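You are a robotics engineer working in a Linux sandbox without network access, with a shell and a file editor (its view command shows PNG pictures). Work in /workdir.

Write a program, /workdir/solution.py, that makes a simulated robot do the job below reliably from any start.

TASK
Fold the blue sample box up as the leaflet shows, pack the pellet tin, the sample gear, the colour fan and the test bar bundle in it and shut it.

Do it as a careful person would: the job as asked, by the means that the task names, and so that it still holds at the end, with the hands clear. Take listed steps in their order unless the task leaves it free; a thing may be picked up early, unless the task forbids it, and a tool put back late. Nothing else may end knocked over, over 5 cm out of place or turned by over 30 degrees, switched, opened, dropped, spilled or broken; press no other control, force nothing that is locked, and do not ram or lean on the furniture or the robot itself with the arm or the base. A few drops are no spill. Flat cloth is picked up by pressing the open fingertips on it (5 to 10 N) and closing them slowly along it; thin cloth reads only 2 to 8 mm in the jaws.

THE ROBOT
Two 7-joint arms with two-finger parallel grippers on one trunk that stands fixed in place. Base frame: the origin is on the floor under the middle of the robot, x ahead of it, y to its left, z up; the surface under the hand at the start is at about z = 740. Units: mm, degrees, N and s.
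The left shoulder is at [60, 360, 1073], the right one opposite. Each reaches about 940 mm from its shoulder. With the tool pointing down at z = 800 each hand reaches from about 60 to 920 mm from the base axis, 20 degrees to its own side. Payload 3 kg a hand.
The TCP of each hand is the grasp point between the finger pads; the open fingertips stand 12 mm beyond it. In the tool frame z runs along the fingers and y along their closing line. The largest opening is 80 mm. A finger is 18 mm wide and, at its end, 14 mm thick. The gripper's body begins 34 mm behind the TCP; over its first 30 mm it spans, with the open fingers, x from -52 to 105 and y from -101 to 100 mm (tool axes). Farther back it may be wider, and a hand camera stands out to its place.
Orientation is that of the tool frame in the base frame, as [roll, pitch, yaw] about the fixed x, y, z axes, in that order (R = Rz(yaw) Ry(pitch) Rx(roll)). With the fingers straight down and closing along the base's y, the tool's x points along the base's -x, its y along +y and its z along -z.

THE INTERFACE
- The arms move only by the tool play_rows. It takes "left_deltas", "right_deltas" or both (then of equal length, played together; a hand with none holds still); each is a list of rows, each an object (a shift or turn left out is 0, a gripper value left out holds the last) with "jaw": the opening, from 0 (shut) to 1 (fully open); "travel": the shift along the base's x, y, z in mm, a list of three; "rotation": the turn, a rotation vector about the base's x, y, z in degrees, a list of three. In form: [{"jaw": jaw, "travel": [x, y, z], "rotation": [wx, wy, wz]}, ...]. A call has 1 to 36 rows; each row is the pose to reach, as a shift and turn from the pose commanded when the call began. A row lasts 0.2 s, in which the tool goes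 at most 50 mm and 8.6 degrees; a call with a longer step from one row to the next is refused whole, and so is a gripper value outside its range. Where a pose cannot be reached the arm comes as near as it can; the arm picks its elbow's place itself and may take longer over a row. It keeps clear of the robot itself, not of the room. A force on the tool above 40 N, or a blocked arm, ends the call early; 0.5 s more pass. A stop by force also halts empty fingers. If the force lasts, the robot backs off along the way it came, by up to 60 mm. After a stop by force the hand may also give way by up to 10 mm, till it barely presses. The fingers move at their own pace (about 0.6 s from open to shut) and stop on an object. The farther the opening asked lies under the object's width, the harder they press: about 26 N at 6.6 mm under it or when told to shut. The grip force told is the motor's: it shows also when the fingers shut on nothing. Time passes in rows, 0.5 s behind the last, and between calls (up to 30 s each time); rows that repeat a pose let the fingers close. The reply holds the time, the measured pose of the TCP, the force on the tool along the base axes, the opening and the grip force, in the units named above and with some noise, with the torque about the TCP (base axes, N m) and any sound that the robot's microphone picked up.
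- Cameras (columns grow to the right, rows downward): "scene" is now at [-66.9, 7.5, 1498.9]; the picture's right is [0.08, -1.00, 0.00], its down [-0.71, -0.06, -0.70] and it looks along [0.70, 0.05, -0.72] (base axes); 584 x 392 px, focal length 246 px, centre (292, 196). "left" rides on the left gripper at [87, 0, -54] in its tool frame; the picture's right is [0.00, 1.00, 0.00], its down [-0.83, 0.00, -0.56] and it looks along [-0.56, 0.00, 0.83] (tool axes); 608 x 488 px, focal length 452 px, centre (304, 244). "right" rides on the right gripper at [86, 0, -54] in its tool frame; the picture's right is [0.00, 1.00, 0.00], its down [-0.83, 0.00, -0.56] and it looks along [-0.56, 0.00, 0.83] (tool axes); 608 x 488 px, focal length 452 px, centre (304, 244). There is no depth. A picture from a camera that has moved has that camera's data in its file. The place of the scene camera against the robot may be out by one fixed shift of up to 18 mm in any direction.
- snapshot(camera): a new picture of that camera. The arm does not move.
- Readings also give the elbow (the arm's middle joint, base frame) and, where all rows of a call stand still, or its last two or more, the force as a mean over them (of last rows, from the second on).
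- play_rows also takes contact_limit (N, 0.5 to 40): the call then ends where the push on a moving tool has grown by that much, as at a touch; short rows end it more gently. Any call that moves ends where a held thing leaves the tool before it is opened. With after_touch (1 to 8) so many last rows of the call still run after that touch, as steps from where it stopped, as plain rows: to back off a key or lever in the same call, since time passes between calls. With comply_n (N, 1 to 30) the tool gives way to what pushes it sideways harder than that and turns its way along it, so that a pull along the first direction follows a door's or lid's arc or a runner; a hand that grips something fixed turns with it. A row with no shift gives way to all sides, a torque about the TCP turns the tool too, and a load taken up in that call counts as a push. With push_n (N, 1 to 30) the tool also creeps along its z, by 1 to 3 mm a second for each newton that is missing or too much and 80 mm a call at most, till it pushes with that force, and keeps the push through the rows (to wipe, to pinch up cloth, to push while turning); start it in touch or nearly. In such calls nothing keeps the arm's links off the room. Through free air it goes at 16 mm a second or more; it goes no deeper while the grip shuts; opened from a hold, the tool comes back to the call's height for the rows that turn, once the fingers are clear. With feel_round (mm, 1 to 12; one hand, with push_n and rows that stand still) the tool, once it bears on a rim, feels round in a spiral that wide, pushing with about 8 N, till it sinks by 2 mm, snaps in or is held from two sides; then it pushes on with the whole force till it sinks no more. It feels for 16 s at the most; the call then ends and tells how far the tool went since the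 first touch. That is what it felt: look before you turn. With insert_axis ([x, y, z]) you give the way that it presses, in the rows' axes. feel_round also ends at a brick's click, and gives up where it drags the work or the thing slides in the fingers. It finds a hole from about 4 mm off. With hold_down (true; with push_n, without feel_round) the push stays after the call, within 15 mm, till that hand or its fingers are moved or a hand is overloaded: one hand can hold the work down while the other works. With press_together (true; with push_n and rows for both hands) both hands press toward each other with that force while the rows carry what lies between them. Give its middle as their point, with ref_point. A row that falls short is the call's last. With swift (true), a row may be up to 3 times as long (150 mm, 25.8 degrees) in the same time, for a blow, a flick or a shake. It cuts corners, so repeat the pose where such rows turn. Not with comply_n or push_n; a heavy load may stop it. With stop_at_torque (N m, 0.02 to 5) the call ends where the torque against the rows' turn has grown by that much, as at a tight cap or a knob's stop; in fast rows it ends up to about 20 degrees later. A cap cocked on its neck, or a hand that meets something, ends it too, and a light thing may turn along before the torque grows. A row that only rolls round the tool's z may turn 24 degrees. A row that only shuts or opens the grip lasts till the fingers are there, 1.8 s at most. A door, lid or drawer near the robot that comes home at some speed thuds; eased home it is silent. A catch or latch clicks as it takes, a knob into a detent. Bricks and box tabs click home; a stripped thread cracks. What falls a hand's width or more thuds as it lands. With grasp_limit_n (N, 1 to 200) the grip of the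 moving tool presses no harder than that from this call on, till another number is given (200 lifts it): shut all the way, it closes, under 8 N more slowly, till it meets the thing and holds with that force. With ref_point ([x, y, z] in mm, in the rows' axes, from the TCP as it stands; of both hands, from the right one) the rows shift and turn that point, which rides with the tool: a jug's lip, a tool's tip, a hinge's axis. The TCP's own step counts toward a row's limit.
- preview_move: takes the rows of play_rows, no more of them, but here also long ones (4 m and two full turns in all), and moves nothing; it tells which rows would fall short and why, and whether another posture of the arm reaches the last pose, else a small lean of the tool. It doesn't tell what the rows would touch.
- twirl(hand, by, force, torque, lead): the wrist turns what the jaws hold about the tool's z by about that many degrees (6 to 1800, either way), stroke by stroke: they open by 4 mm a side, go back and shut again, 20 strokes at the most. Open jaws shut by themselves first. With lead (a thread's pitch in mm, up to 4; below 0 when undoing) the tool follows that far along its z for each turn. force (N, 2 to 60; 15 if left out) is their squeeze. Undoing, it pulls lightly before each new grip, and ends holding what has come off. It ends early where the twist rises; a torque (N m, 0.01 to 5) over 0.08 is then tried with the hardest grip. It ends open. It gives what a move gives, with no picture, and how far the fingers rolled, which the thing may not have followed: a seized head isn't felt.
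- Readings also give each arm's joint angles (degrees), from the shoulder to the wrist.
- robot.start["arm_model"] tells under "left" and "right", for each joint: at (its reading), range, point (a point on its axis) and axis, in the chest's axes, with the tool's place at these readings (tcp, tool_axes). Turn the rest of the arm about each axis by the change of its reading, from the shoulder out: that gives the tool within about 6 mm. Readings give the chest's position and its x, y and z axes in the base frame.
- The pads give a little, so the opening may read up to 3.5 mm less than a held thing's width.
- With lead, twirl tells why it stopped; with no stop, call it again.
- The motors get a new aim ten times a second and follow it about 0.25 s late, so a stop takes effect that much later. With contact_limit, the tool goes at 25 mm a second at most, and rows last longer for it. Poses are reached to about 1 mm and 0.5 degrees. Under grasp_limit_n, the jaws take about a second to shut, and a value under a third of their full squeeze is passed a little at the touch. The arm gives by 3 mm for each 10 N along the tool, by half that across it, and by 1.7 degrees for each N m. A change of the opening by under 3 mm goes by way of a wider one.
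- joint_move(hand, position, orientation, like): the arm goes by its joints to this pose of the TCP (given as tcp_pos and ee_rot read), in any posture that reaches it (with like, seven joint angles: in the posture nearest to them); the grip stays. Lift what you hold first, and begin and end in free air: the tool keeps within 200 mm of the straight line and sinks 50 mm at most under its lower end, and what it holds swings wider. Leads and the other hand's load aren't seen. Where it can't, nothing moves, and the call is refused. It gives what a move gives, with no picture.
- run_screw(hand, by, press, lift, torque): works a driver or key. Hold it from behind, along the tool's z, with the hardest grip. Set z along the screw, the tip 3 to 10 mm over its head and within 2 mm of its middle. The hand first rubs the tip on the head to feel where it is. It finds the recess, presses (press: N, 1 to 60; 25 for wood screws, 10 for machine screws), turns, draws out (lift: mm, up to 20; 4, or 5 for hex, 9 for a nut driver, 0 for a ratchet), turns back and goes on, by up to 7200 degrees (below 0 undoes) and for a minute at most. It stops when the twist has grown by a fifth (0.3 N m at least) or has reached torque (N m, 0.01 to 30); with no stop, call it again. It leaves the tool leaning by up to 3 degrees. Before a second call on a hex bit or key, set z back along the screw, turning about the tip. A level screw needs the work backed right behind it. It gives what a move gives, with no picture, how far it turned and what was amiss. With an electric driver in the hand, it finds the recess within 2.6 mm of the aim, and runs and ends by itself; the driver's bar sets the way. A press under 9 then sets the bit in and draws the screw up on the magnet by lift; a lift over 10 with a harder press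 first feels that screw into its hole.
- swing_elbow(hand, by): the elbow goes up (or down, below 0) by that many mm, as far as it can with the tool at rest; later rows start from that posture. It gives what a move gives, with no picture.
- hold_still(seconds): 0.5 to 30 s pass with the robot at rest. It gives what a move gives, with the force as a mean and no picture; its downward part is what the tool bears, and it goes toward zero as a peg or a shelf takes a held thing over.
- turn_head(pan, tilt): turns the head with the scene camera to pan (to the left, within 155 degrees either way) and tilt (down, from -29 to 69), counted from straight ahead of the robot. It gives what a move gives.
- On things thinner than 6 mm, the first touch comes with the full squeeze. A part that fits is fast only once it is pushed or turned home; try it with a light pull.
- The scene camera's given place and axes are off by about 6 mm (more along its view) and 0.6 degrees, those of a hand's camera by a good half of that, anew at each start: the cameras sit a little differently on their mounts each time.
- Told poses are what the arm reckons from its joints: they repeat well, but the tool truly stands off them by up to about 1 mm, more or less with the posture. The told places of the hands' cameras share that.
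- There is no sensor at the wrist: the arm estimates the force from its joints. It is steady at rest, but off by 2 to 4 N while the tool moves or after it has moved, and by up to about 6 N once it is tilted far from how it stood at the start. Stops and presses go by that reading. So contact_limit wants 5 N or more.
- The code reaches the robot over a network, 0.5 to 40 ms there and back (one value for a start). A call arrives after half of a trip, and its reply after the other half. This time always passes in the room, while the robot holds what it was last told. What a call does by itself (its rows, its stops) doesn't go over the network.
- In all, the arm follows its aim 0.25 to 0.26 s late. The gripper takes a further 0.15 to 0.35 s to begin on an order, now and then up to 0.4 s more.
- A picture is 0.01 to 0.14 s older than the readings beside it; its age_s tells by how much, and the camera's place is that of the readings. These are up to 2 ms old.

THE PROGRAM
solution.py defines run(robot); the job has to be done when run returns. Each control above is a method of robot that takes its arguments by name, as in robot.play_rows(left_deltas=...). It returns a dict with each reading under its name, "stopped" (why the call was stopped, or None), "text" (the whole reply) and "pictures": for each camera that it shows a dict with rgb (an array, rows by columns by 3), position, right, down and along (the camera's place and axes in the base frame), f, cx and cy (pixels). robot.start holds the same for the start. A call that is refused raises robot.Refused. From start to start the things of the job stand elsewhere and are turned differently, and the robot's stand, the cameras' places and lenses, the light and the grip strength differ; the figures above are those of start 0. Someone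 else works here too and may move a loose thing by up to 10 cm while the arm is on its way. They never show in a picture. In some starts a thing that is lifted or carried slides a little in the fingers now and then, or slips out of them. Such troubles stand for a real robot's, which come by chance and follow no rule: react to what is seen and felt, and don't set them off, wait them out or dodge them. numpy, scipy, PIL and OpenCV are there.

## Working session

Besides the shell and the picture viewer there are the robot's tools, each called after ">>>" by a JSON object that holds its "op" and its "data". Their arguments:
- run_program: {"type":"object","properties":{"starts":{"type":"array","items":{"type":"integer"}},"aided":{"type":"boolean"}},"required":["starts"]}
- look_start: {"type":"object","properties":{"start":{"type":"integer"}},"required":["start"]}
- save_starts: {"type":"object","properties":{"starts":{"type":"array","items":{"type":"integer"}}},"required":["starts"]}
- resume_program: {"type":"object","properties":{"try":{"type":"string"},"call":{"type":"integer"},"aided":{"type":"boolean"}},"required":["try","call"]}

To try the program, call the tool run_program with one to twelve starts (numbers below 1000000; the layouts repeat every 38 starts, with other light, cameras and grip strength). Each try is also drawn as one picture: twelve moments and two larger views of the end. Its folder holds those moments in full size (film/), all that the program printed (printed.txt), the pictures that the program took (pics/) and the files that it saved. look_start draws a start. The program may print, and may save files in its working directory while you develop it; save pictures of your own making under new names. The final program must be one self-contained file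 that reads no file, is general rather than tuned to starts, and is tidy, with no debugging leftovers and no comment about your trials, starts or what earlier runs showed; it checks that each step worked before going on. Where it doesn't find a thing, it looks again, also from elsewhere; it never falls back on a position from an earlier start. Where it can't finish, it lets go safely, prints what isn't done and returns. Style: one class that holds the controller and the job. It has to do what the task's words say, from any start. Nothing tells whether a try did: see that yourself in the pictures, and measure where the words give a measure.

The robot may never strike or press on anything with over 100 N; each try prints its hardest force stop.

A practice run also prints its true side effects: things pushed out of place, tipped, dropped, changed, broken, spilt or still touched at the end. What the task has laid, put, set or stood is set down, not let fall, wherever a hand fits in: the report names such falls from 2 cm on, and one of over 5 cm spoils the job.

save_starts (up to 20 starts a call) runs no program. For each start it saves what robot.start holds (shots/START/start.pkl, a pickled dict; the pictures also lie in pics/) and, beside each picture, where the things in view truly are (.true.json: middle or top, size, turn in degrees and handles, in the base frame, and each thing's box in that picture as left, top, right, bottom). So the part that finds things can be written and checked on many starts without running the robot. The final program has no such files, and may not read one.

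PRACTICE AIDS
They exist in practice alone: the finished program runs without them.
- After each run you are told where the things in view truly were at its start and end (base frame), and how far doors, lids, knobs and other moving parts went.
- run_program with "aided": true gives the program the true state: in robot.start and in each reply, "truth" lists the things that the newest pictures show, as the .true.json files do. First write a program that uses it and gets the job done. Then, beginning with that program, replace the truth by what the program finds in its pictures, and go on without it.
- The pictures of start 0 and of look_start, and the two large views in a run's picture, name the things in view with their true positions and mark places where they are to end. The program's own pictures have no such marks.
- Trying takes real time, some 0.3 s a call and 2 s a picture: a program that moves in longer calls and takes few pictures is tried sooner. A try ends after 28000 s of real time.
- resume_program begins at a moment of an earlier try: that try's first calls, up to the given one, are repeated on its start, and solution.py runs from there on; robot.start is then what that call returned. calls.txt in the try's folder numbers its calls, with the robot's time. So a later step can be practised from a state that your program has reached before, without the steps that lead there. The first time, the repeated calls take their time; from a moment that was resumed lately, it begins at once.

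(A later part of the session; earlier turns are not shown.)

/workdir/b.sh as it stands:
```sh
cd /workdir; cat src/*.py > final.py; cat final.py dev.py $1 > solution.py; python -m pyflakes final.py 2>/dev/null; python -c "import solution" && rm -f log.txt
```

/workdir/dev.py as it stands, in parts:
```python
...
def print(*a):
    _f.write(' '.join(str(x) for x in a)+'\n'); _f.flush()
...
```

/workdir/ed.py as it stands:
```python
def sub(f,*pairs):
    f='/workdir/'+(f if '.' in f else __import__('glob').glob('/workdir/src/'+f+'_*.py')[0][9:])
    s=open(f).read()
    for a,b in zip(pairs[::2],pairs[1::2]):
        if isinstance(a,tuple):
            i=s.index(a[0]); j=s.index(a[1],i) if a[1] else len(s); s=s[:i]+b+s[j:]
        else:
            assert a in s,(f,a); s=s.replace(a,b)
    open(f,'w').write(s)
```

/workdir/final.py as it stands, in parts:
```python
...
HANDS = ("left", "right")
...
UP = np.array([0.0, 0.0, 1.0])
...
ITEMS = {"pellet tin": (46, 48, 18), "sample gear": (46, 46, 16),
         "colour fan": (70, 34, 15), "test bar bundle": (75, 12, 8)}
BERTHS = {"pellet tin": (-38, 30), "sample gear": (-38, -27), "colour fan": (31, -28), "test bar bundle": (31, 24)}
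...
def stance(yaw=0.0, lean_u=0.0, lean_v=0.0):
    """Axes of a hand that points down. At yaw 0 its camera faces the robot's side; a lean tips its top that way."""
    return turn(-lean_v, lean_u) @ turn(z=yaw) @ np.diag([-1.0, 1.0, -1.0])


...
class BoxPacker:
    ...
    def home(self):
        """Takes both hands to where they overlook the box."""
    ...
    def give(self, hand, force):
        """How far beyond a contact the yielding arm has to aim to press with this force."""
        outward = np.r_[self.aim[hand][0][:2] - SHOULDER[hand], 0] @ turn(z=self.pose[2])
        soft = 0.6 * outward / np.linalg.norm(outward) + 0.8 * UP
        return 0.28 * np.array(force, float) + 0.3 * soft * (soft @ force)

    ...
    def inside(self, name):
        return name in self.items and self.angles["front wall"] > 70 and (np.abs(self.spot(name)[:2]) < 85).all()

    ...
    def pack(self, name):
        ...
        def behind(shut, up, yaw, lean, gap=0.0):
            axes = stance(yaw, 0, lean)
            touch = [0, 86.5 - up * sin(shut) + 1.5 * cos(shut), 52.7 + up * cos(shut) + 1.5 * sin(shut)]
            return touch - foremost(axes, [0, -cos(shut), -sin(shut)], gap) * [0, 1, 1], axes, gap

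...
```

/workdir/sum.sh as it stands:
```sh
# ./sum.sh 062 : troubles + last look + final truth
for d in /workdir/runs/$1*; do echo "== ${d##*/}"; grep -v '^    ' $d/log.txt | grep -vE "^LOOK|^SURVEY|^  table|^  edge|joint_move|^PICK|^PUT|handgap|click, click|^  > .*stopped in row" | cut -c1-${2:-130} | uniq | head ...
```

```bash
cd /workdir && ./sum.sh 076 | sed 's/^ NS=.*FW=/FW=/'
```

```text
== 076_start78
The box is folded, packed and shut.
44:/93 54:/87 74:ns/85 93:fs/83 109:ff/70 125:fb/79 144:fw/86 164:fw/90 184:nw/93 204:fw/88 224:f5/89 241:bw/77 260:/77 279:/82 300:/79 321:/81 348:l5/95 
FW=87/89 WT=82/89 IW=97/90 BW=87/88 LID=91/95 FL=85/85 NW=99/97 FWi=110/96
== 076_start81
The box is folded, packed and shut.
44:/93 55:/91 75:ns/87 95:fs/80 111:ff/74 127:fb/78 145:fw/84 170:fw/94 190:nw/79 210:fw/88 231:f6/89 248:bw/89 267:/89 288:/89 309:/89 346:/91 373:l6/97 
FW=87/89 WT=82/87 IW=97/93 BW=88/88 LID=91/94 FL=85/85 NW=102/97 FWi=101/96
== 076_start82
The box is folded, packed and shut.
60:/90 71:/92 91:ns/89 110:fs/80 126:ff/73 143:fb/82 162:fw/85 181:fw/90 206:fw/90 226:nw/90 245:fw/87 265:f5/89 282:bw/80 301:/83 323:/78 346:/72 368:/81 396:l5/98 
FW=87/89 WT=82/89 IW=97/90 BW=88/88 LID=90/95 FL=63/85 NW=97/96 FWi=106/96
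== 076_start85
The box is folded, packed and shut.
60:/91 71:/88 91:ns/91 110:fs/80 126:ff/72 142:fb/81 161:fw/80 187:fw/88 207:nw/90 226:fw/85 246:f5/88 262:bw/76 281:/76 300:/73 321:/73 343:/71 370:l5/97 
FW=88/89 WT=82/89 IW=97/91 BW=88/88 LID=90/95 FL=85/85 NW=100/96 FWi=105/96
== 076_start87
Interrupted: stopped in row 9 (right hand): the held thing left the tool; the commanded pose is now the measured one
The box is folded, packed and shut.
45:/92 56:/92 76:ns/83 95:fs/78 111:ff/70 127:fb/73 146:fw/81 164:fw/95 184:fw/95 204:nw/90 224:fw/89 244:f5/90 261:bw/75 280:/80 298:/74 317:/80 338:/79 359:/73 386:l5/98 
FW=87/89 WT=82/89 IW=97/90 BW=88/88 LID=90/95 FL=85/85 NW=100/96 FWi=110/96
== 076_start88
Interrupted: the pellet tin wasn't where it had been seen
The box is folded, packed and shut.
29:/90 39:/89 59:ns/87 78:fs/84 94:ff/75 110:fb/82 128:fw/83 150:fw/90 170:nw/91 190:fw/88 210:f5/88 227:bw/79 246:/88 265:/77 301:/76 322:/78 344:/90 372:l5/98 
FW=86/89 WT=82/89 IW=97/90 BW=88/88 LID=90/95 FL=85/85 NW=99/95 FWi=107/96
== 076_start89
The box is folded, packed and shut.
46:/92 58:/89 78:ns/85 98:fs/78 115:ff/70 131:fb/76 149:fw/82 166:fw/87 186:nw/92 206:fw/92 226:f5/91 243:bw/84 262:/84 282:/87 303:/85 324:/84 351:l5/96 
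FW=87/89 WT=82/89 IW=97/90 BW=88/88 LID=90/95 FL=85/85 NW=105/96 FWi=99/96
== 076_start91
The box is folded, packed and shut.
32:/92 43:/92 63:ns/85 83:fs/77 102:/76 118:ff/67 134:fb/77 152:fw/86 170:fw/94 190:nw/91 210:fw/77 230:f5/87 247:bw/74 266:/73 288:/80 309:/74 331:/75 359:l5/97 
FW=87/89 WT=82/89 IW=97/90 BW=88/88 LID=90/95 FL=85/85 NW=103/96 FWi=102/96
== 076_start92
The box is folded, packed and shut.
62:/93 73:/92 83:/86 103:ns/84 122:fs/77 138:ff/69 154:fb/77 172:fw/86 190:fw/87 217:fw/89 237:nw/91 257:fw/90 278:f4/87 295:bw/77 315:/77 336:/81 357:/83 378:/87 406:l4/98 
FW=86/89 WT=82/89 IW=97/90 BW=88/88 LID=90/95 FL=85/85 NW=101/96 FWi=105/97
== 076_start95
Interrupted: stopped in row 16 (left hand): the force on the tool passed its limit at 40 N (the readings are from after the stop);
The box is folded, packed and shut.
64:/82 80:/73 99:ns/76 118:fs/79 135:ff/72 151:fb/79 169:fw/80 191:fw/84 211:nw/92 231:fw/87 252:f4/88 269:bw/74 288:/70 308:/71 329:/71 350:/76 377:l4/63 
FW=87/89 WT=82/88 IW=97/91 BW=88/88 LID=91/95 FL=85/85 NW=98/96 FWi=108/97
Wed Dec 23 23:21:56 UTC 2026
```

```bash
cd /workdir && cp -r src src_076 && python - <<'E'
from ed import sub
sub('i',"""            ("shutting the lid",""","""            ("packing what is missing", self.repack, (), lambda: all(map(self.inside, ITEMS))),
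            ("shutting the lid",""")
sub('g',"""np.array([*BERTHS[name], 13.0]), stance(yaw))
""","""np.array([*BERTHS[name], 13.0]), stance(yaw))

    def repack(self):
        self.pack(next(name for name in ITEMS if not self.inside(name)))
""")
sub('f',"""        self.home()
        for again in range(3):""","""        try:
            self.home()
        except RuntimeError as trouble:
            print("Interrupted:", trouble)
            self.home()
        for again in range(3):""")
E
./b.sh; awk 'length>120{print FILENAME":"FNR": "length}' src/*.py; awk 'length>120' final.py; grep -n "#" final.py; grep -n -i "start\b\|trial\|debug\|truth" final.py; grep -B6 -A3 Interr runs/076_start95/log.txt | cut -c1-150;  grep -B8 -A3 Interr runs/076_start88/log.txt | cut -c1-150
```

```text
src/h_fold.py:13: 122
src/h_fold.py:195: 124
        axes = {hand: min((stance(0, -lean) for lean in (0, 8, 16, 24)), key=partial(self.overreach, hand, corners[hand]))
        self.go("left", *[under(185, raised, 46) for raised in np.linspace(low, 88, 6)], behind(10, 115, -90, 50), speed=80)
24:# Where each hand looks at the box from, and a posture there that leaves the arms room beside each other.
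27:# The hand behind its fingers as boxes: bounds along the tool's x, its y, and back from the fingertips.
31:# Outlines: (distance from the crease, one end, other end).
36:# Panel: parent, outward direction in the flat blank, the crease's distance from the floor's middle, outline.
56:# The least angle at which each crease has to rest for the later steps to work.
59:# Sample: length, width where it is gripped, height at which its colour shows.
63:# Ways to come down on a sample: lean toward the shoulder, lean about the closing line, height over the usual.
65:# The leaflet's lean, its dark drawings as ellipses on its face, and points on its face and stand.
146:    # Moving
274:    # Seeing the box
450:    # Looking
541:    # Handling the samples
726:    # Folding
896:    # Shutting
961:    # The job
133:        self.robot, self.reading = robot, robot.start
253:        unloaded, trial = self.reading[hand + "_force"][2], -0.7 * force[2]
254:        self.go(hand, (spot - UP,), (spot - self.give(hand, trial * UP),), speed=15, dwell=2)
258:        self.go(hand, (spot - sunk * UP + self.give(hand, force) / max(1, pressed / (trial + 1)),), speed=15)
358:            start = np.concatenate([self.pose, [self.angles[n] for n in creases], *[self.mounts[c] for c in cameras]])
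359:            misfit(least_squares(misfit, start, args=(rims,), method="lm", ftol=1e-4).x, rims)
401:        def edge(start, direction):
402:            way = np.arange(0, 1100, 3.0)[:, None] * direction + start
645:        points, start, width = self.obstacles(name), self.tip(hand, True), ITEMS[name][1]
647:        routes = [[start, (start + goal) / 2, goal]]
648:        routes += [[start, (u, max(start[1], 340), 0), (u, v, 0), (u - 60, v - 70, 0), goal]
664:        self.carrier, self.origin = hand, (name, start, axes)
884:        start = self.lid_elevation()
885:        self.hold("right", (-91.5, -15, 52), stance(0, -15), 80, (0, 0, -22), other=at(start, 44, 0, 60))
886:        self.go("left", at(start, 44), speed=60)
887:        self.go("left", at(start, 0), dwell=3)
888:        self.go("left", *[at(raised, 0, 2) for raised in np.linspace(start, 90, 13)[1:]], speed=80)
    67 99s r[48.7,-134.5,3.0]F[-3,-1,9]g0 box -0.2,-0.3,0.0
  table 0.0
    68 100s l[-101.4,314.2,8.9]F[3,-1,1]g0 r[103.1,-161.1,8.9]F[-0,1,1]g0 box -0.2,-0.4,0.0
    69 102s l[-97.3,310.8,0.5]F[1,-0,0]g0 r[99.7,-157.3,0.7]F[-0,-1,0]g0 box -0.2,-0.4,0.0
  > 70 stopped in row 16 (left hand): the force on the tool passed its limit at 40 N (the readings are from after the stop); the commanded pose is now
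    70 106s l[-1.7,366.6,1.0]F[2,9,-0]g7 r[6.2,-145.3,1.6]F[-2,-8,0]g0 box -32.6,37.0,-21.3
Interrupted: stopped in row 16 (left hand): the force on the tool passed its limit at 40 N (the readings are from after the stop); the commanded pose 
    71 107s l[-1.0,367.9,0.9]F[1,9,-0]g17 box -32.4,33.6,-21.1
    72 109s l[-0.9,364.4,80.0]F[2,2,-0]g18 box -31.1,38.5,-21.5 tilt4 FW=2 LID=7
    73 114s l[0.6,288.2,229.3]F[0,-0,-0]g80 r[0.6,-148.5,229.2]F[-0,1,1]g80 box -30.6,26.8,-23.9 FFE=5 LID=0
    228 520s l[-148.0,355.2,477.9]F[0,1,0]g80 box -1.1,-0.3,0.1
    229 524s r[26.3,-348.5,194.6]F[-2,-1,1]g80 box -1.2,-0.4,0.1
    231 527s r[22.9,-348.0,69.5]F[-0,-1,-0]g70 box -1.2,-0.4,0.1
    233 529s r[23.6,-347.7,28.2]F[0,0,1]g70 box -1.3,-0.4,0.1
    235 531s r[24.1,-348.6,194.8]F[-1,-1,-0]g80 box -1.3,-0.4,0.1
    237 534s l[-147.8,355.1,477.8]F[-1,-0,0]g80 r[-191.9,-363.2,478.0]F[-1,-2,-0]g80 box -1.4,-0.5,0.1
    238 535s l[-147.7,355.1,477.9]F[0,-1,1]g80 r[-191.8,-363.4,477.8]F[-1,-2,-0]g80 box -1.4,-0.5,0.1
    242 537s l[-147.7,355.1,477.9]F[1,-0,0]g80 r[-191.9,-363.4,477.8]F[-1,-2,0]g80 box -1.4,-0.5,0.1
Interrupted: the pellet tin wasn't where it had been seen
    243 542s l[0.0,290.4,230.0]F[1,2,1]g80 r[-0.0,-149.5,229.4]F[-1,-2,1]g80 box -1.2,-0.4,0.1
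LOOK 246 542s 559.3,14.6,3.6 box -1.2,-0.5,0.1 q0.88 NS=93/89 FS=94/90 NFE=90/90 FFE=90/90 NBE=93/92 FBE=91/93 FW=86/89 WT=82/90 IW=97/90 BW=39/39 FL=
    247 547s l[-147.5,354.7,478.3]F[-0,1,2]g80 box -1.1,-0.4,0.0
```

```bash
cd /workdir && python - <<'E'
from ed import sub
sub('i',"""        gripping = self.reading[hand + "_gripper_width"] > self.gap[hand] + 1
""","""        width = self.reading[hand + "_gripper_width"]
        gripping = width > self.gap[hand] + 1 and abs(self.reading[hand + "_gripper_force"]) > 4
""",
"""            if self.reading[hand + "_gripper_width"] < 6:""","""            if width < 6:""")
sub('h',"""        axes = {hand: min((stance(0, -lean) for lean in (0, 8, 16, 24)), key=partial(self.overreach, hand, corners[hand]))
                for hand in HANDS}
""","""        leaning = [stance(0, -lean) for lean in (0, 8, 16, 24)]
        axes = {hand: min(leaning, key=partial(self.overreach, hand, corners[hand])) for hand in HANDS}
""",
"""np.linspace(low, 88, 6)], behind(10, 115, -90, 50), speed=80)""","""np.linspace(low, 88, 6)],
                behind(10, 115, -90, 50), speed=80)""")
sub('b','unloaded, trial = self.reading','unloaded, first = self.reading','self.give(hand, trial * UP)','self.give(hand, first * UP)','(trial + 1)','(first + 1)')
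E
./b.sh; cp final.py solution.py; awk 'length>120' final.py; wc solution.py
```

```text
 1038  7215 58475 solution.py
```

>>> {"op": "run_program", "data": {"starts": [20,21,22,23,24,25,26,27]}}

```text
start 20: the program ran to its end; ended at 848 s after 383 calls; force stops 1, the hardest at 40 N; side effects: none; picture: runs/077_start20/film.png
truly, at the start (base frame, mm): blue sample box middle [528.0, -47.0, 741.0], turned 22.0 degrees; pellet tin middle [400.0, -338.0, 749.0], turned -4.0 degrees; blue sample box inside top [528.0, -46.0, 743.0], turned 22.0 degrees; sample gear middle [726.0, -289.0, 748.0], turned 17.0 degrees; colour fan middle [470.0, 399.0, 748.0], turned -13.0 degrees; test bar bundle middle [556.0, 316.0, 748.0], turned -135.0 degrees; blue sample box right lid wing middle [545.0, 199.0, 741.0], turned to 0.0 degrees (shut 90.0, open 0.0); blue sample box inner wall middle [591.0, -205.0, 741.0], turned to 0.0 degrees (shut 90.0, open 0.0); blue sample box lid middle [447.0, 156.0, 741.0], turned to 0.0 degrees (shut 90.0, open 0.0); blue sample box wall top middle [581.0, -178.0, 741.0], turned to -0.0 degrees (shut 90.0, open 0.0); blue sample box right back ear middle [595.0, 100.0, 741.0], turned to 0.0 degrees (shut 90.0, open 0.0); blue sample box front wall middle [570.0, -151.0, 741.0], turned to -0.0 degrees (shut 90.0, open 0.0); blue sample box back wall middle [487.0, 57.0, 741.0], turned to -0.0 degrees (shut 90.0, open 0.0); blue sample box lid flap middle [409.0, 251.0, 741.0], turned to 0.0 degrees (shut 90.0, open 0.0); blue sample box left front ear middle [461.0, -195.0, 741.0], turned to -0.0 degrees (shut 90.0, open 0.0); leaflet middle [809.0, 132.0, 873.0], turned -88.0 degrees
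truly, at the end (base frame, mm): blue sample box middle [460.0, 10.0, 741.0], turned 4.0 degrees
truly, parts that move: blue sample box right lid wing turns from 90 (shut) to 0 (open) degrees: 0 at the start, 0 to 162.1 on the way, 96.1 at the end; blue sample box inner wall turns from 90 (shut) to 0 (open) degrees: 0 at the start, -1.6 to 109.6 on the way, 89 at the end; blue sample box lid turns from 90 (shut) to 0 (open) degrees: 0 at the start, -0.3 to 94.6 on the way, 94.6 at the end; blue sample box wall top turns from 90 (shut) to 0 (open) degrees: -0 at the start, -0.1 to 94.1 on the way, 90.2 at the end; blue sample box right back ear turns from 90 (shut) to 0 (open) degrees: 0 at the start, -54.8 to 160.1 on the way, 90 at the end; blue sample box front wall turns from 90 (shut) to 0 (open) degrees: -0 at the start, -0 to 90.9 on the way, 89.4 at the end; blue sample box back wall turns from 90 (shut) to 0 (open) degrees: -0 at the start, -0.3 to 90.6 on the way, 87.7 at the end; blue sample box lid flap turns from 90 (shut) to 0 (open) degrees: 0 at the start, -0.1 to 104.5 on the way, 85.2 at the end
Interrupted: stopped in row 5 (right hand): the force on the tool passed its limit at 40 N (the readings are from after the stop); the commanded pose is now the measured one
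The box is folded, packed and shut.

start 21: the program ran to its end; ended at 883 s after 406 calls; force stops 0; side effects: none; picture: runs/077_start21/film.png
truly, at the start (base frame, mm): blue sample box middle [562.0, -94.0, 741.0], turned 28.0 degrees; pellet tin middle [476.0, -402.0, 749.0], turned -136.0 degrees; blue sample box inside top [561.0, -93.0, 743.0], turned 28.0 degrees; sample gear middle [480.0, -319.0, 748.0], turned 135.0 degrees; colour fan middle [503.0, 292.0, 748.0], turned -116.0 degrees; test bar bundle middle [513.0, 375.0, 748.0], turned -163.0 degrees; blue sample box right lid wing middle [553.0, 152.0, 741.0], turned to 0.0 degrees (shut 90.0, open 0.0); blue sample box lid middle [460.0, 100.0, 741.0], turned to 0.0 degrees (shut 90.0, open 0.0); blue sample box lid flap middle [413.0, 191.0, 741.0], turned to 0.0 degrees (shut 90.0, open 0.0); blue sample box right back ear middle [614.0, 59.0, 741.0], turned to 0.0 degrees (shut 90.0, open 0.0); blue sample box back wall middle [510.0, 5.0, 741.0], turned to -0.0 degrees (shut 90.0, open 0.0); blue sample box left lid wing middle [364.0, 53.0, 741.0], turned to 0.0 degrees (shut 90.0, open 0.0); blue sample box left front ear middle [510.0, -248.0, 741.0], turned to -0.0 degrees (shut 90.0, open 0.0); blue sample box inner wall middle [640.0, -245.0, 741.0], turned to 0.0 degrees (shut 90.0, open 0.0); blue sample box wall top middle [627.0, -220.0, 741.0], turned to -0.0 degrees (shut 90.0, open 0.0); blue sample box left back ear middle [406.0, -50.0, 741.0], turned to 0.0 degrees (shut 90.0, open 0.0)
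truly, at the end (base frame, mm): blue sample box middle [511.0, 0.0, 741.0], turned 2.0 degrees; blue sample box inside top [511.0, 2.0, 743.0], turned 2.0 degrees
truly, parts that move: blue sample box right lid wing turns from 90 (shut) to 0 (open) degrees: 0 at the start, -0.1 to 162.6 on the way, 96.7 at the end; blue sample box lid turns from 90 (shut) to 0 (open) degrees: 0 at the start, -0.3 to 94.6 on the way, 94.6 at the end; blue sample box lid flap turns from 90 (shut) to 0 (open) degrees: 0 at the start, 0 to 103.8 on the way, 85.1 at the end; blue sample box right back ear turns from 90 (shut) to 0 (open) degrees: 0 at the start, -54.5 to 160.1 on the way, 89.7 at the end; blue sample box back wall turns from 90 (shut) to 0 (open) degrees: -0 at the start, -1.3 to 90.6 on the way, 87.7 at the end; blue sample box left lid wing turns from 90 (shut) to 0 (open) degrees: 0 at the start, -0.1 to 162.9 on the way, 96.9 at the end; blue sample box left front ear turns from 90 (shut) to 0 (open) degrees: -0 at the start, -52.9 to 156.9 on the way, 89.6 at the end; blue sample box inner wall turns from 90 (shut) to 0 (open) degrees: 0 at the start, 0 to 109.9 on the way, 89.8 at the end
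The box is folded, packed and shut.

start 22: the program ran to its end; ended at 797 s after 372 calls; force stops 0; side effects: none; picture: runs/077_start22/film.png
truly, at the start (base frame, mm): blue sample box middle [660.0, -38.0, 741.0], turned 18.0 degrees; pellet tin middle [724.0, -386.0, 749.0], turned 72.0 degrees; blue sample box inside top [660.0, -36.0, 743.0], turned 18.0 degrees; sample gear middle [584.0, -265.0, 748.0], turned 88.0 degrees; colour fan middle [566.0, 418.0, 748.0], turned -72.0 degrees; test bar bundle middle [701.0, 374.0, 748.0], turned -100.0 degrees; blue sample box left lid wing middle [491.0, 142.0, 741.0], turned to 0.0 degrees (shut 90.0, open 0.0); blue sample box lid flap middle [562.0, 269.0, 741.0], turned to 0.0 degrees (shut 90.0, open 0.0); blue sample box lid middle [593.0, 171.0, 741.0], turned to 0.0 degrees (shut 90.0, open 0.0); blue sample box left front ear middle [583.0, -181.0, 741.0], turned to -0.0 degrees (shut 90.0, open 0.0); blue sample box left back ear middle [515.0, 33.0, 741.0], turned to 0.0 degrees (shut 90.0, open 0.0); blue sample box inner wall middle [712.0, -199.0, 741.0], turned to 0.0 degrees (shut 90.0, open 0.0); blue sample box wall top middle [703.0, -172.0, 741.0], turned to -0.0 degrees (shut 90.0, open 0.0); blue sample box front wall middle [694.0, -145.0, 741.0], turned to -0.0 degrees (shut 90.0, open 0.0); blue sample box left side middle [549.0, -74.0, 741.0], turned to 0.0 degrees (shut 90.0, open 0.0); blue sample box right lid wing middle [694.0, 207.0, 741.0], turned to 0.0 degrees (shut 90.0, open 0.0)
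truly, at the end (base frame, mm): 
truly, parts that move: blue sample box left lid wing turns from 90 (shut) to 0 (open) degrees: 0 at the start, -1.1 to 161.8 on the way, 96.1 at the end; blue sample box lid flap turns from 90 (shut) to 0 (open) degrees: 0 at the start, 0 to 104.8 on the way, 85.1 at the end; blue sample box lid turns from 90 (shut) to 0 (open) degrees: 0 at the start, -0.4 to 94.6 on the way, 94.6 at the end; blue sample box left front ear turns from 90 (shut) to 0 (open) degrees: -0 at the start, -53.1 to 155.8 on the way, 89.6 at the end; blue sample box left back ear turns from 90 (shut) to 0 (open) degrees: 0 at the start, -58.5 to 159.3 on the way, 89.5 at the end; blue sample box inner wall turns from 90 (shut) to 0 (open) degrees: 0 at the start, 0 to 107.5 on the way, 90.2 at the end; blue sample box wall top turns from 90 (shut) to 0 (open) degrees: -0 at the start, -0.1 to 98.8 on the way, 89 at the end; blue sample box front wall turns from 90 (shut) to 0 (open) degrees: -0 at the start, -0 to 90.5 on the way, 89.4 at the end
The box is folded, packed and shut.

start 23: the program ran to its end; ended at 811 s after 379 calls; force stops 0; side effects: none; picture: runs/077_start23/film.png
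truly, at the start (base frame, mm): blue sample box middle [596.0, 139.0, 741.0], turned 7.0 degrees; pellet tin middle [504.0, -242.0, 749.0], turned -1.0 degrees; blue sample box inside top [596.0, 140.0, 743.0], turned 7.0 degrees; sample gear middle [717.0, -204.0, 748.0], turned -106.0 degrees; colour fan middle [804.0, 592.0, 748.0], turned -162.0 degrees; test bar bundle middle [650.0, 560.0, 748.0], turned 101.0 degrees; blue sample box left front ear middle [493.0, 13.0, 741.0], turned to -0.0 degrees (shut 90.0, open 0.0); blue sample box inner wall middle [616.0, -30.0, 741.0], turned to -0.0 degrees (shut 90.0, open 0.0); blue sample box wall top middle [613.0, -2.0, 741.0], turned to -0.0 degrees (shut 90.0, open 0.0); blue sample box front wall middle [610.0, 27.0, 741.0], turned to -0.0 degrees (shut 90.0, open 0.0); blue sample box left side middle [480.0, 125.0, 741.0], turned to 0.0 degrees (shut 90.0, open 0.0); blue sample box left lid wing middle [464.0, 347.0, 741.0], turned to 0.0 degrees (shut 90.0, open 0.0); blue sample box left back ear middle [467.0, 236.0, 741.0], turned to 0.0 degrees (shut 90.0, open 0.0); blue sample box lid middle [570.0, 356.0, 741.0], turned to 0.0 degrees (shut 90.0, open 0.0); blue sample box right front ear middle [726.0, 41.0, 741.0], turned to -0.0 degrees (shut 90.0, open 0.0); blue sample box back wall middle [583.0, 250.0, 741.0], turned to -0.0 degrees (shut 90.0, open 0.0)
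truly, at the end (base frame, mm): blue sample box middle [557.0, 18.0, 741.0], turned 3.0 degrees
truly, parts that move: blue sample box left front ear turns from 90 (shut) to 0 (open) degrees: -0 at the start, -53.1 to 157.9 on the way, 89.6 at the end; blue sample box inner wall turns from 90 (shut) to 0 (open) degrees: -0 at the start, -0 to 107.6 on the way, 89.7 at the end; blue sample box wall top turns from 90 (shut) to 0 (open) degrees: -0 at the start, -0 to 99.3 on the way, 89.5 at the end; blue sample box front wall turns from 90 (shut) to 0 (open) degrees: -0 at the start, -0.1 to 90.5 on the way, 89.4 at the end; blue sample box left side turns from 90 (shut) to 0 (open) degrees: 0 at the start, 0 to 154.7 on the way, 89.6 at the end; blue sample box left lid wing turns from 90 (shut) to 0 (open) degrees: 0 at the start, -0.1 to 162 on the way, 96.2 at the end; blue sample box left back ear turns from 90 (shut) to 0 (open) degrees: 0 at the start, -58.8 to 159.7 on the way, 89.5 at the end; blue sample box lid turns from 90 (shut) to 0 (open) degrees: 0 at the start, -0.4 to 94.5 on the way, 94.5 at the end
The box is folded, packed and shut.

start 24: the program ran to its end; ended at 821 s after 390 calls; force stops 0; side effects: none; picture: runs/077_start24/film.png
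truly, at the start (base frame, mm): blue sample box middle [458.0, 84.0, 741.0], turned 13.0 degrees; pellet tin middle [481.0, -213.0, 749.0], turned -60.0 degrees; blue sample box inside top [457.0, 86.0, 743.0], turned 13.0 degrees; sample gear middle [675.0, -157.0, 748.0], turned 7.0 degrees; colour fan middle [500.0, 512.0, 748.0], turned -85.0 degrees; test bar bundle middle [602.0, 352.0, 748.0], turned -154.0 degrees; blue sample box lid middle [410.0, 298.0, 741.0], turned to 0.0 degrees (shut 90.0, open 0.0); blue sample box left front ear middle [368.0, -51.0, 741.0], turned to -0.0 degrees (shut 90.0, open 0.0); blue sample box lid flap middle [388.0, 398.0, 741.0], turned to 0.0 degrees (shut 90.0, open 0.0); blue sample box front wall middle [482.0, -26.0, 741.0], turned to -0.0 degrees (shut 90.0, open 0.0); blue sample box wall top middle [488.0, -54.0, 741.0], turned to -0.0 degrees (shut 90.0, open 0.0); blue sample box inner wall middle [494.0, -82.0, 741.0], turned to 0.0 degrees (shut 90.0, open 0.0); blue sample box right lid wing middle [514.0, 324.0, 741.0], turned to 0.0 degrees (shut 90.0, open 0.0); blue sample box left lid wing middle [305.0, 278.0, 741.0], turned to 0.0 degrees (shut 90.0, open 0.0); blue sample box left side middle [343.0, 59.0, 741.0], turned to 0.0 degrees (shut 90.0, open 0.0); blue sample box back wall middle [433.0, 194.0, 741.0], turned to -0.0 degrees (shut 90.0, open 0.0)
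truly, at the end (base frame, mm): blue sample box middle [460.0, 16.0, 741.0], turned 4.0 degrees
truly, parts that move: blue sample box lid turns from 90 (shut) to 0 (open) degrees: 0 at the start, -0.5 to 94.5 on the way, 94.5 at the end; blue sample box left front ear turns from 90 (shut) to 0 (open) degrees: -0 at the start, -52.7 to 157.3 on the way, 89.6 at the end; blue sample box lid flap turns from 90 (shut) to 0 (open) degrees: 0 at the start, -0.1 to 104.6 on the way, 85.2 at the end; blue sample box front wall turns from 90 (shut) to 0 (open) degrees: -0 at the start, -0 to 90.5 on the way, 89.4 at the end; blue sample box wall top turns from 90 (shut) to 0 (open) degrees: -0 at the start, -0.1 to 101.1 on the way, 89.3 at the end; blue sample box inner wall turns from 90 (shut) to 0 (open) degrees: 0 at the start, 0 to 111.3 on the way, 89.9 at the end; blue sample box right lid wing turns from 90 (shut) to 0 (open) degrees: 0 at the start, -0.1 to 163.9 on the way, 96.8 at the end; blue sample box left lid wing turns from 90 (shut) to 0 (open) degrees: 0 at the start, -0.1 to 162.9 on the way, 96.8 at the end
Interrupted: the colour fan wasn't where it had been seen
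The box is folded, packed and shut.

start 25: the program ran to its end; ended at 859 s after 404 calls; force stops 1, the hardest at 40 N; side effects: none; picture: runs/077_start25/film.png
truly, at the start (base frame, mm): blue sample box middle [531.0, -58.0, 741.0], turned -29.0 degrees; pellet tin middle [569.0, -288.0, 749.0], turned -72.0 degrees; blue sample box inside top [532.0, -57.0, 743.0], turned -29.0 degrees; sample gear middle [646.0, -298.0, 748.0], turned -151.0 degrees; colour fan middle [463.0, 223.0, 748.0], turned 140.0 degrees; test bar bundle middle [515.0, 314.0, 748.0], turned -144.0 degrees; blue sample box left lid wing middle [547.0, 188.0, 741.0], turned to 0.0 degrees (shut 90.0, open 0.0); blue sample box left back ear middle [484.0, 96.0, 741.0], turned to 0.0 degrees (shut 90.0, open 0.0); blue sample box lid middle [639.0, 133.0, 741.0], turned to 0.0 degrees (shut 90.0, open 0.0); blue sample box right front ear middle [578.0, -214.0, 741.0], turned to -0.0 degrees (shut 90.0, open 0.0); blue sample box lid flap middle [689.0, 222.0, 741.0], turned to 0.0 degrees (shut 90.0, open 0.0); blue sample box back wall middle [586.0, 40.0, 741.0], turned to -0.0 degrees (shut 90.0, open 0.0); blue sample box wall top middle [462.0, -181.0, 741.0], turned to -0.0 degrees (shut 90.0, open 0.0); blue sample box inner wall middle [448.0, -206.0, 741.0], turned to -0.0 degrees (shut 90.0, open 0.0); blue sample box front wall middle [476.0, -156.0, 741.0], turned to -0.0 degrees (shut 90.0, open 0.0); blue sample box right side middle [634.0, -116.0, 741.0], turned to 0.0 degrees (shut 90.0, open 0.0)
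truly, at the end (base frame, mm): blue sample box inside top [514.0, 13.0, 743.0], turned 1.0 degrees
truly, parts that move: blue sample box left lid wing turns from 90 (shut) to 0 (open) degrees: 0 at the start, 0 to 161.7 on the way, 96 at the end; blue sample box left back ear turns from 90 (shut) to 0 (open) degrees: 0 at the start, -57 to 156.5 on the way, 89.5 at the end; blue sample box lid turns from 90 (shut) to 0 (open) degrees: 0 at the start, -0.3 to 94.6 on the way, 94.6 at the end; blue sample box right front ear turns from 90 (shut) to 0 (open) degrees: -0 at the start, -56.2 to 158.1 on the way, 89.6 at the end; blue sample box lid flap turns from 90 (shut) to 0 (open) degrees: 0 at the start, 0 to 104 on the way, 85 at the end; blue sample box back wall turns from 90 (shut) to 0 (open) degrees: -0 at the start, -1.5 to 90.6 on the way, 87.7 at the end; blue sample box wall top turns from 90 (shut) to 0 (open) degrees: -0 at the start, -0.2 to 97.8 on the way, 89.7 at the end; blue sample box inner wall turns from 90 (shut) to 0 (open) degrees: -0 at the start, -0 to 110.6 on the way, 89.6 at the end
Interrupted: stopped in row 6 (right hand): the force on the tool passed its limit at 40 N (the readings are from after the stop); the commanded pose is now the measured one
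The box is folded, packed and shut.

start 26: the program ran to its end; ended at 806 s after 378 calls; force stops 0; side effects: none; picture: runs/077_start26/film.png
truly, at the start (base frame, mm): blue sample box middle [648.0, -25.0, 741.0], turned -27.0 degrees; pellet tin middle [743.0, -349.0, 749.0], turned 73.0 degrees; blue sample box inside top [649.0, -24.0, 743.0], turned -27.0 degrees; sample gear middle [599.0, -402.0, 748.0], turned 64.0 degrees; colour fan middle [734.0, 434.0, 748.0], turned -105.0 degrees; test bar bundle middle [858.0, 342.0, 748.0], turned -88.0 degrees; blue sample box inner wall middle [571.0, -176.0, 741.0], turned to -0.0 degrees (shut 90.0, open 0.0); blue sample box left lid wing middle [654.0, 221.0, 741.0], turned to 0.0 degrees (shut 90.0, open 0.0); blue sample box wall top middle [584.0, -151.0, 741.0], turned to -0.0 degrees (shut 90.0, open 0.0); blue sample box right front ear middle [701.0, -179.0, 741.0], turned to -0.0 degrees (shut 90.0, open 0.0); blue sample box front wall middle [597.0, -125.0, 741.0], turned to -0.0 degrees (shut 90.0, open 0.0); blue sample box left back ear middle [595.0, 127.0, 741.0], turned to 0.0 degrees (shut 90.0, open 0.0); blue sample box lid middle [748.0, 170.0, 741.0], turned to 0.0 degrees (shut 90.0, open 0.0); blue sample box lid flap middle [794.0, 261.0, 741.0], turned to 0.0 degrees (shut 90.0, open 0.0); blue sample box left front ear middle [493.0, -73.0, 741.0], turned to -0.0 degrees (shut 90.0, open 0.0); blue sample box back wall middle [699.0, 75.0, 741.0], turned to -0.0 degrees (shut 90.0, open 0.0)
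truly, at the end (base frame, mm): blue sample box middle [603.0, 14.0, 741.0], turned 3.0 degrees
truly, parts that move: blue sample box inner wall turns from 90 (shut) to 0 (open) degrees: -0 at the start, -0 to 110 on the way, 91.1 at the end; blue sample box left lid wing turns from 90 (shut) to 0 (open) degrees: 0 at the start, -0.2 to 160.1 on the way, 95.2 at the end; blue sample box wall top turns from 90 (shut) to 0 (open) degrees: -0 at the start, -0.1 to 97.9 on the way, 88.1 at the end; blue sample box right front ear turns from 90 (shut) to 0 (open) degrees: -0 at the start, -56.7 to 157.1 on the way, 89.6 at the end; blue sample box front wall turns from 90 (shut) to 0 (open) degrees: -0 at the start, -0.3 to 90.5 on the way, 89.4 at the end; blue sample box left back ear turns from 90 (shut) to 0 (open) degrees: 0 at the start, -57.6 to 157.7 on the way, 90.2 at the end; blue sample box lid turns from 90 (shut) to 0 (open) degrees: 0 at the start, -0.3 to 94.6 on the way, 94.6 at the end; blue sample box lid flap turns from 90 (shut) to 0 (open) degrees: 0 at the start, -0.1 to 103 on the way, 85.1 at the end
The box is folded, packed and shut.

start 27: the program ran to its end; ended at 813 s after 387 calls; force stops 0; side effects: none; picture: runs/077_start27/film.png
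truly, at the start (base frame, mm): blue sample box middle [688.0, -108.0, 741.0], turned -4.0 degrees; pellet tin middle [679.0, -383.0, 749.0], turned -69.0 degrees; blue sample box inside top [688.0, -107.0, 743.0], turned -4.0 degrees; sample gear middle [796.0, -342.0, 748.0], turned -24.0 degrees; colour fan middle [802.0, 376.0, 748.0], turned -95.0 degrees; test bar bundle middle [837.0, 263.0, 748.0], turned -94.0 degrees; blue sample box left lid wing middle [596.0, 121.0, 741.0], turned to 0.0 degrees (shut 90.0, open 0.0); blue sample box left front ear middle [564.0, -213.0, 741.0], turned to -0.0 degrees (shut 90.0, open 0.0); blue sample box lid flap middle [710.0, 213.0, 741.0], turned to 0.0 degrees (shut 90.0, open 0.0); blue sample box left side middle [571.0, -100.0, 741.0], turned to 0.0 degrees (shut 90.0, open 0.0); blue sample box lid middle [703.0, 110.0, 741.0], turned to 0.0 degrees (shut 90.0, open 0.0); blue sample box left back ear middle [579.0, 11.0, 741.0], turned to 0.0 degrees (shut 90.0, open 0.0); blue sample box inner wall middle [677.0, -277.0, 741.0], turned to -0.0 degrees (shut 90.0, open 0.0); blue sample box wall top middle [679.0, -249.0, 741.0], turned to -0.0 degrees (shut 90.0, open 0.0); blue sample box front wall middle [681.0, -220.0, 741.0], turned to -0.0 degrees (shut 90.0, open 0.0); blue sample box back wall middle [696.0, 4.0, 741.0], turned to -0.0 degrees (shut 90.0, open 0.0)
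truly, at the end (base frame, mm): blue sample box middle [601.0, 13.0, 741.0], turned 3.0 degrees
truly, parts that move: blue sample box left lid wing turns from 90 (shut) to 0 (open) degrees: 0 at the start, -0.4 to 160.9 on the way, 95.6 at the end; blue sample box left front ear turns from 90 (shut) to 0 (open) degrees: -0 at the start, -53.5 to 155.5 on the way, 89.6 at the end; blue sample box lid flap turns from 90 (shut) to 0 (open) degrees: 0 at the start, 0 to 104 on the way, 85.1 at the end; blue sample box left side turns from 90 (shut) to 0 (open) degrees: 0 at the start, -0.1 to 154.7 on the way, 89.7 at the end; blue sample box lid turns from 90 (shut) to 0 (open) degrees: 0 at the start, -0.1 to 94.6 on the way, 94.6 at the end; blue sample box left back ear turns from 90 (shut) to 0 (open) degrees: 0 at the start, -58.7 to 158.7 on the way, 89.6 at the end; blue sample box inner wall turns from 90 (shut) to 0 (open) degrees: -0 at the start, -0 to 110.7 on the way, 91.3 at the end; blue sample box wall top turns from 90 (shut) to 0 (open) degrees: -0 at the start, -0.1 to 98.4 on the way, 88 at the end
The box is folded, packed and shut.
```

```bash
cd /workdir && for d in runs/077*; do echo "== $d"; cut -c1-200 $d/printed.txt; done
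```

```text
== runs/077_start20
Interrupted: stopped in row 5 (right hand): the force on the tool passed its limit at 40 N (the readings are from after the stop); the commanded pose is now the measured one
The box is folded, packed and shut.
== runs/077_start21
The box is folded, packed and shut.
== runs/077_start22
The box is folded, packed and shut.
== runs/077_start23
The box is folded, packed and shut.
== runs/077_start24
Interrupted: the colour fan wasn't where it had been seen
The box is folded, packed and shut.
== runs/077_start25
Interrupted: stopped in row 6 (right hand): the force on the tool passed its limit at 40 N (the readings are from after the stop); the commanded pose is now the measured one
The box is folded, packed and shut.
== runs/077_start26
The box is folded, packed and shut.
== runs/077_start27
The box is folded, packed and shut.
```

```bash
cd /workdir && cp final.py final_077.py; ls runs/077_start20/pics | tail -8; cat > ends.py <<'E'
import sys,glob,cv2,numpy as np
T=[]
for d in sorted(glob.glob(f'runs/{sys.argv[1]}_*')):
    P=sorted(glob.glob(d+'/pics/*_right.png')+glob.glob(d+'/pics/*_right.jpg'))
    ims=[cv2.resize(cv2.imread(p)[110:470,120:490],(185,180),interpolation=cv2.INTER_AREA) for p in P[-2:]]
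    im=np.hstack(ims); cv2.putText(im,d.split('start')[1],(4,16),0,0.55,(0,0,255),2); T.append(im)
T+=[T[0]*0]*(-len(T)%4)
cv2.imwrite('pics/m.png',np.vstack([np.hstack(T[i:i+4]) for i in range(0,len(T),4)]))
E
python ends.py 077
```

```text
394_scene.json
394_scene.png
420_left.json
420_left.png
421_right.json
421_right.png
422_scene.json
422_scene.png
```

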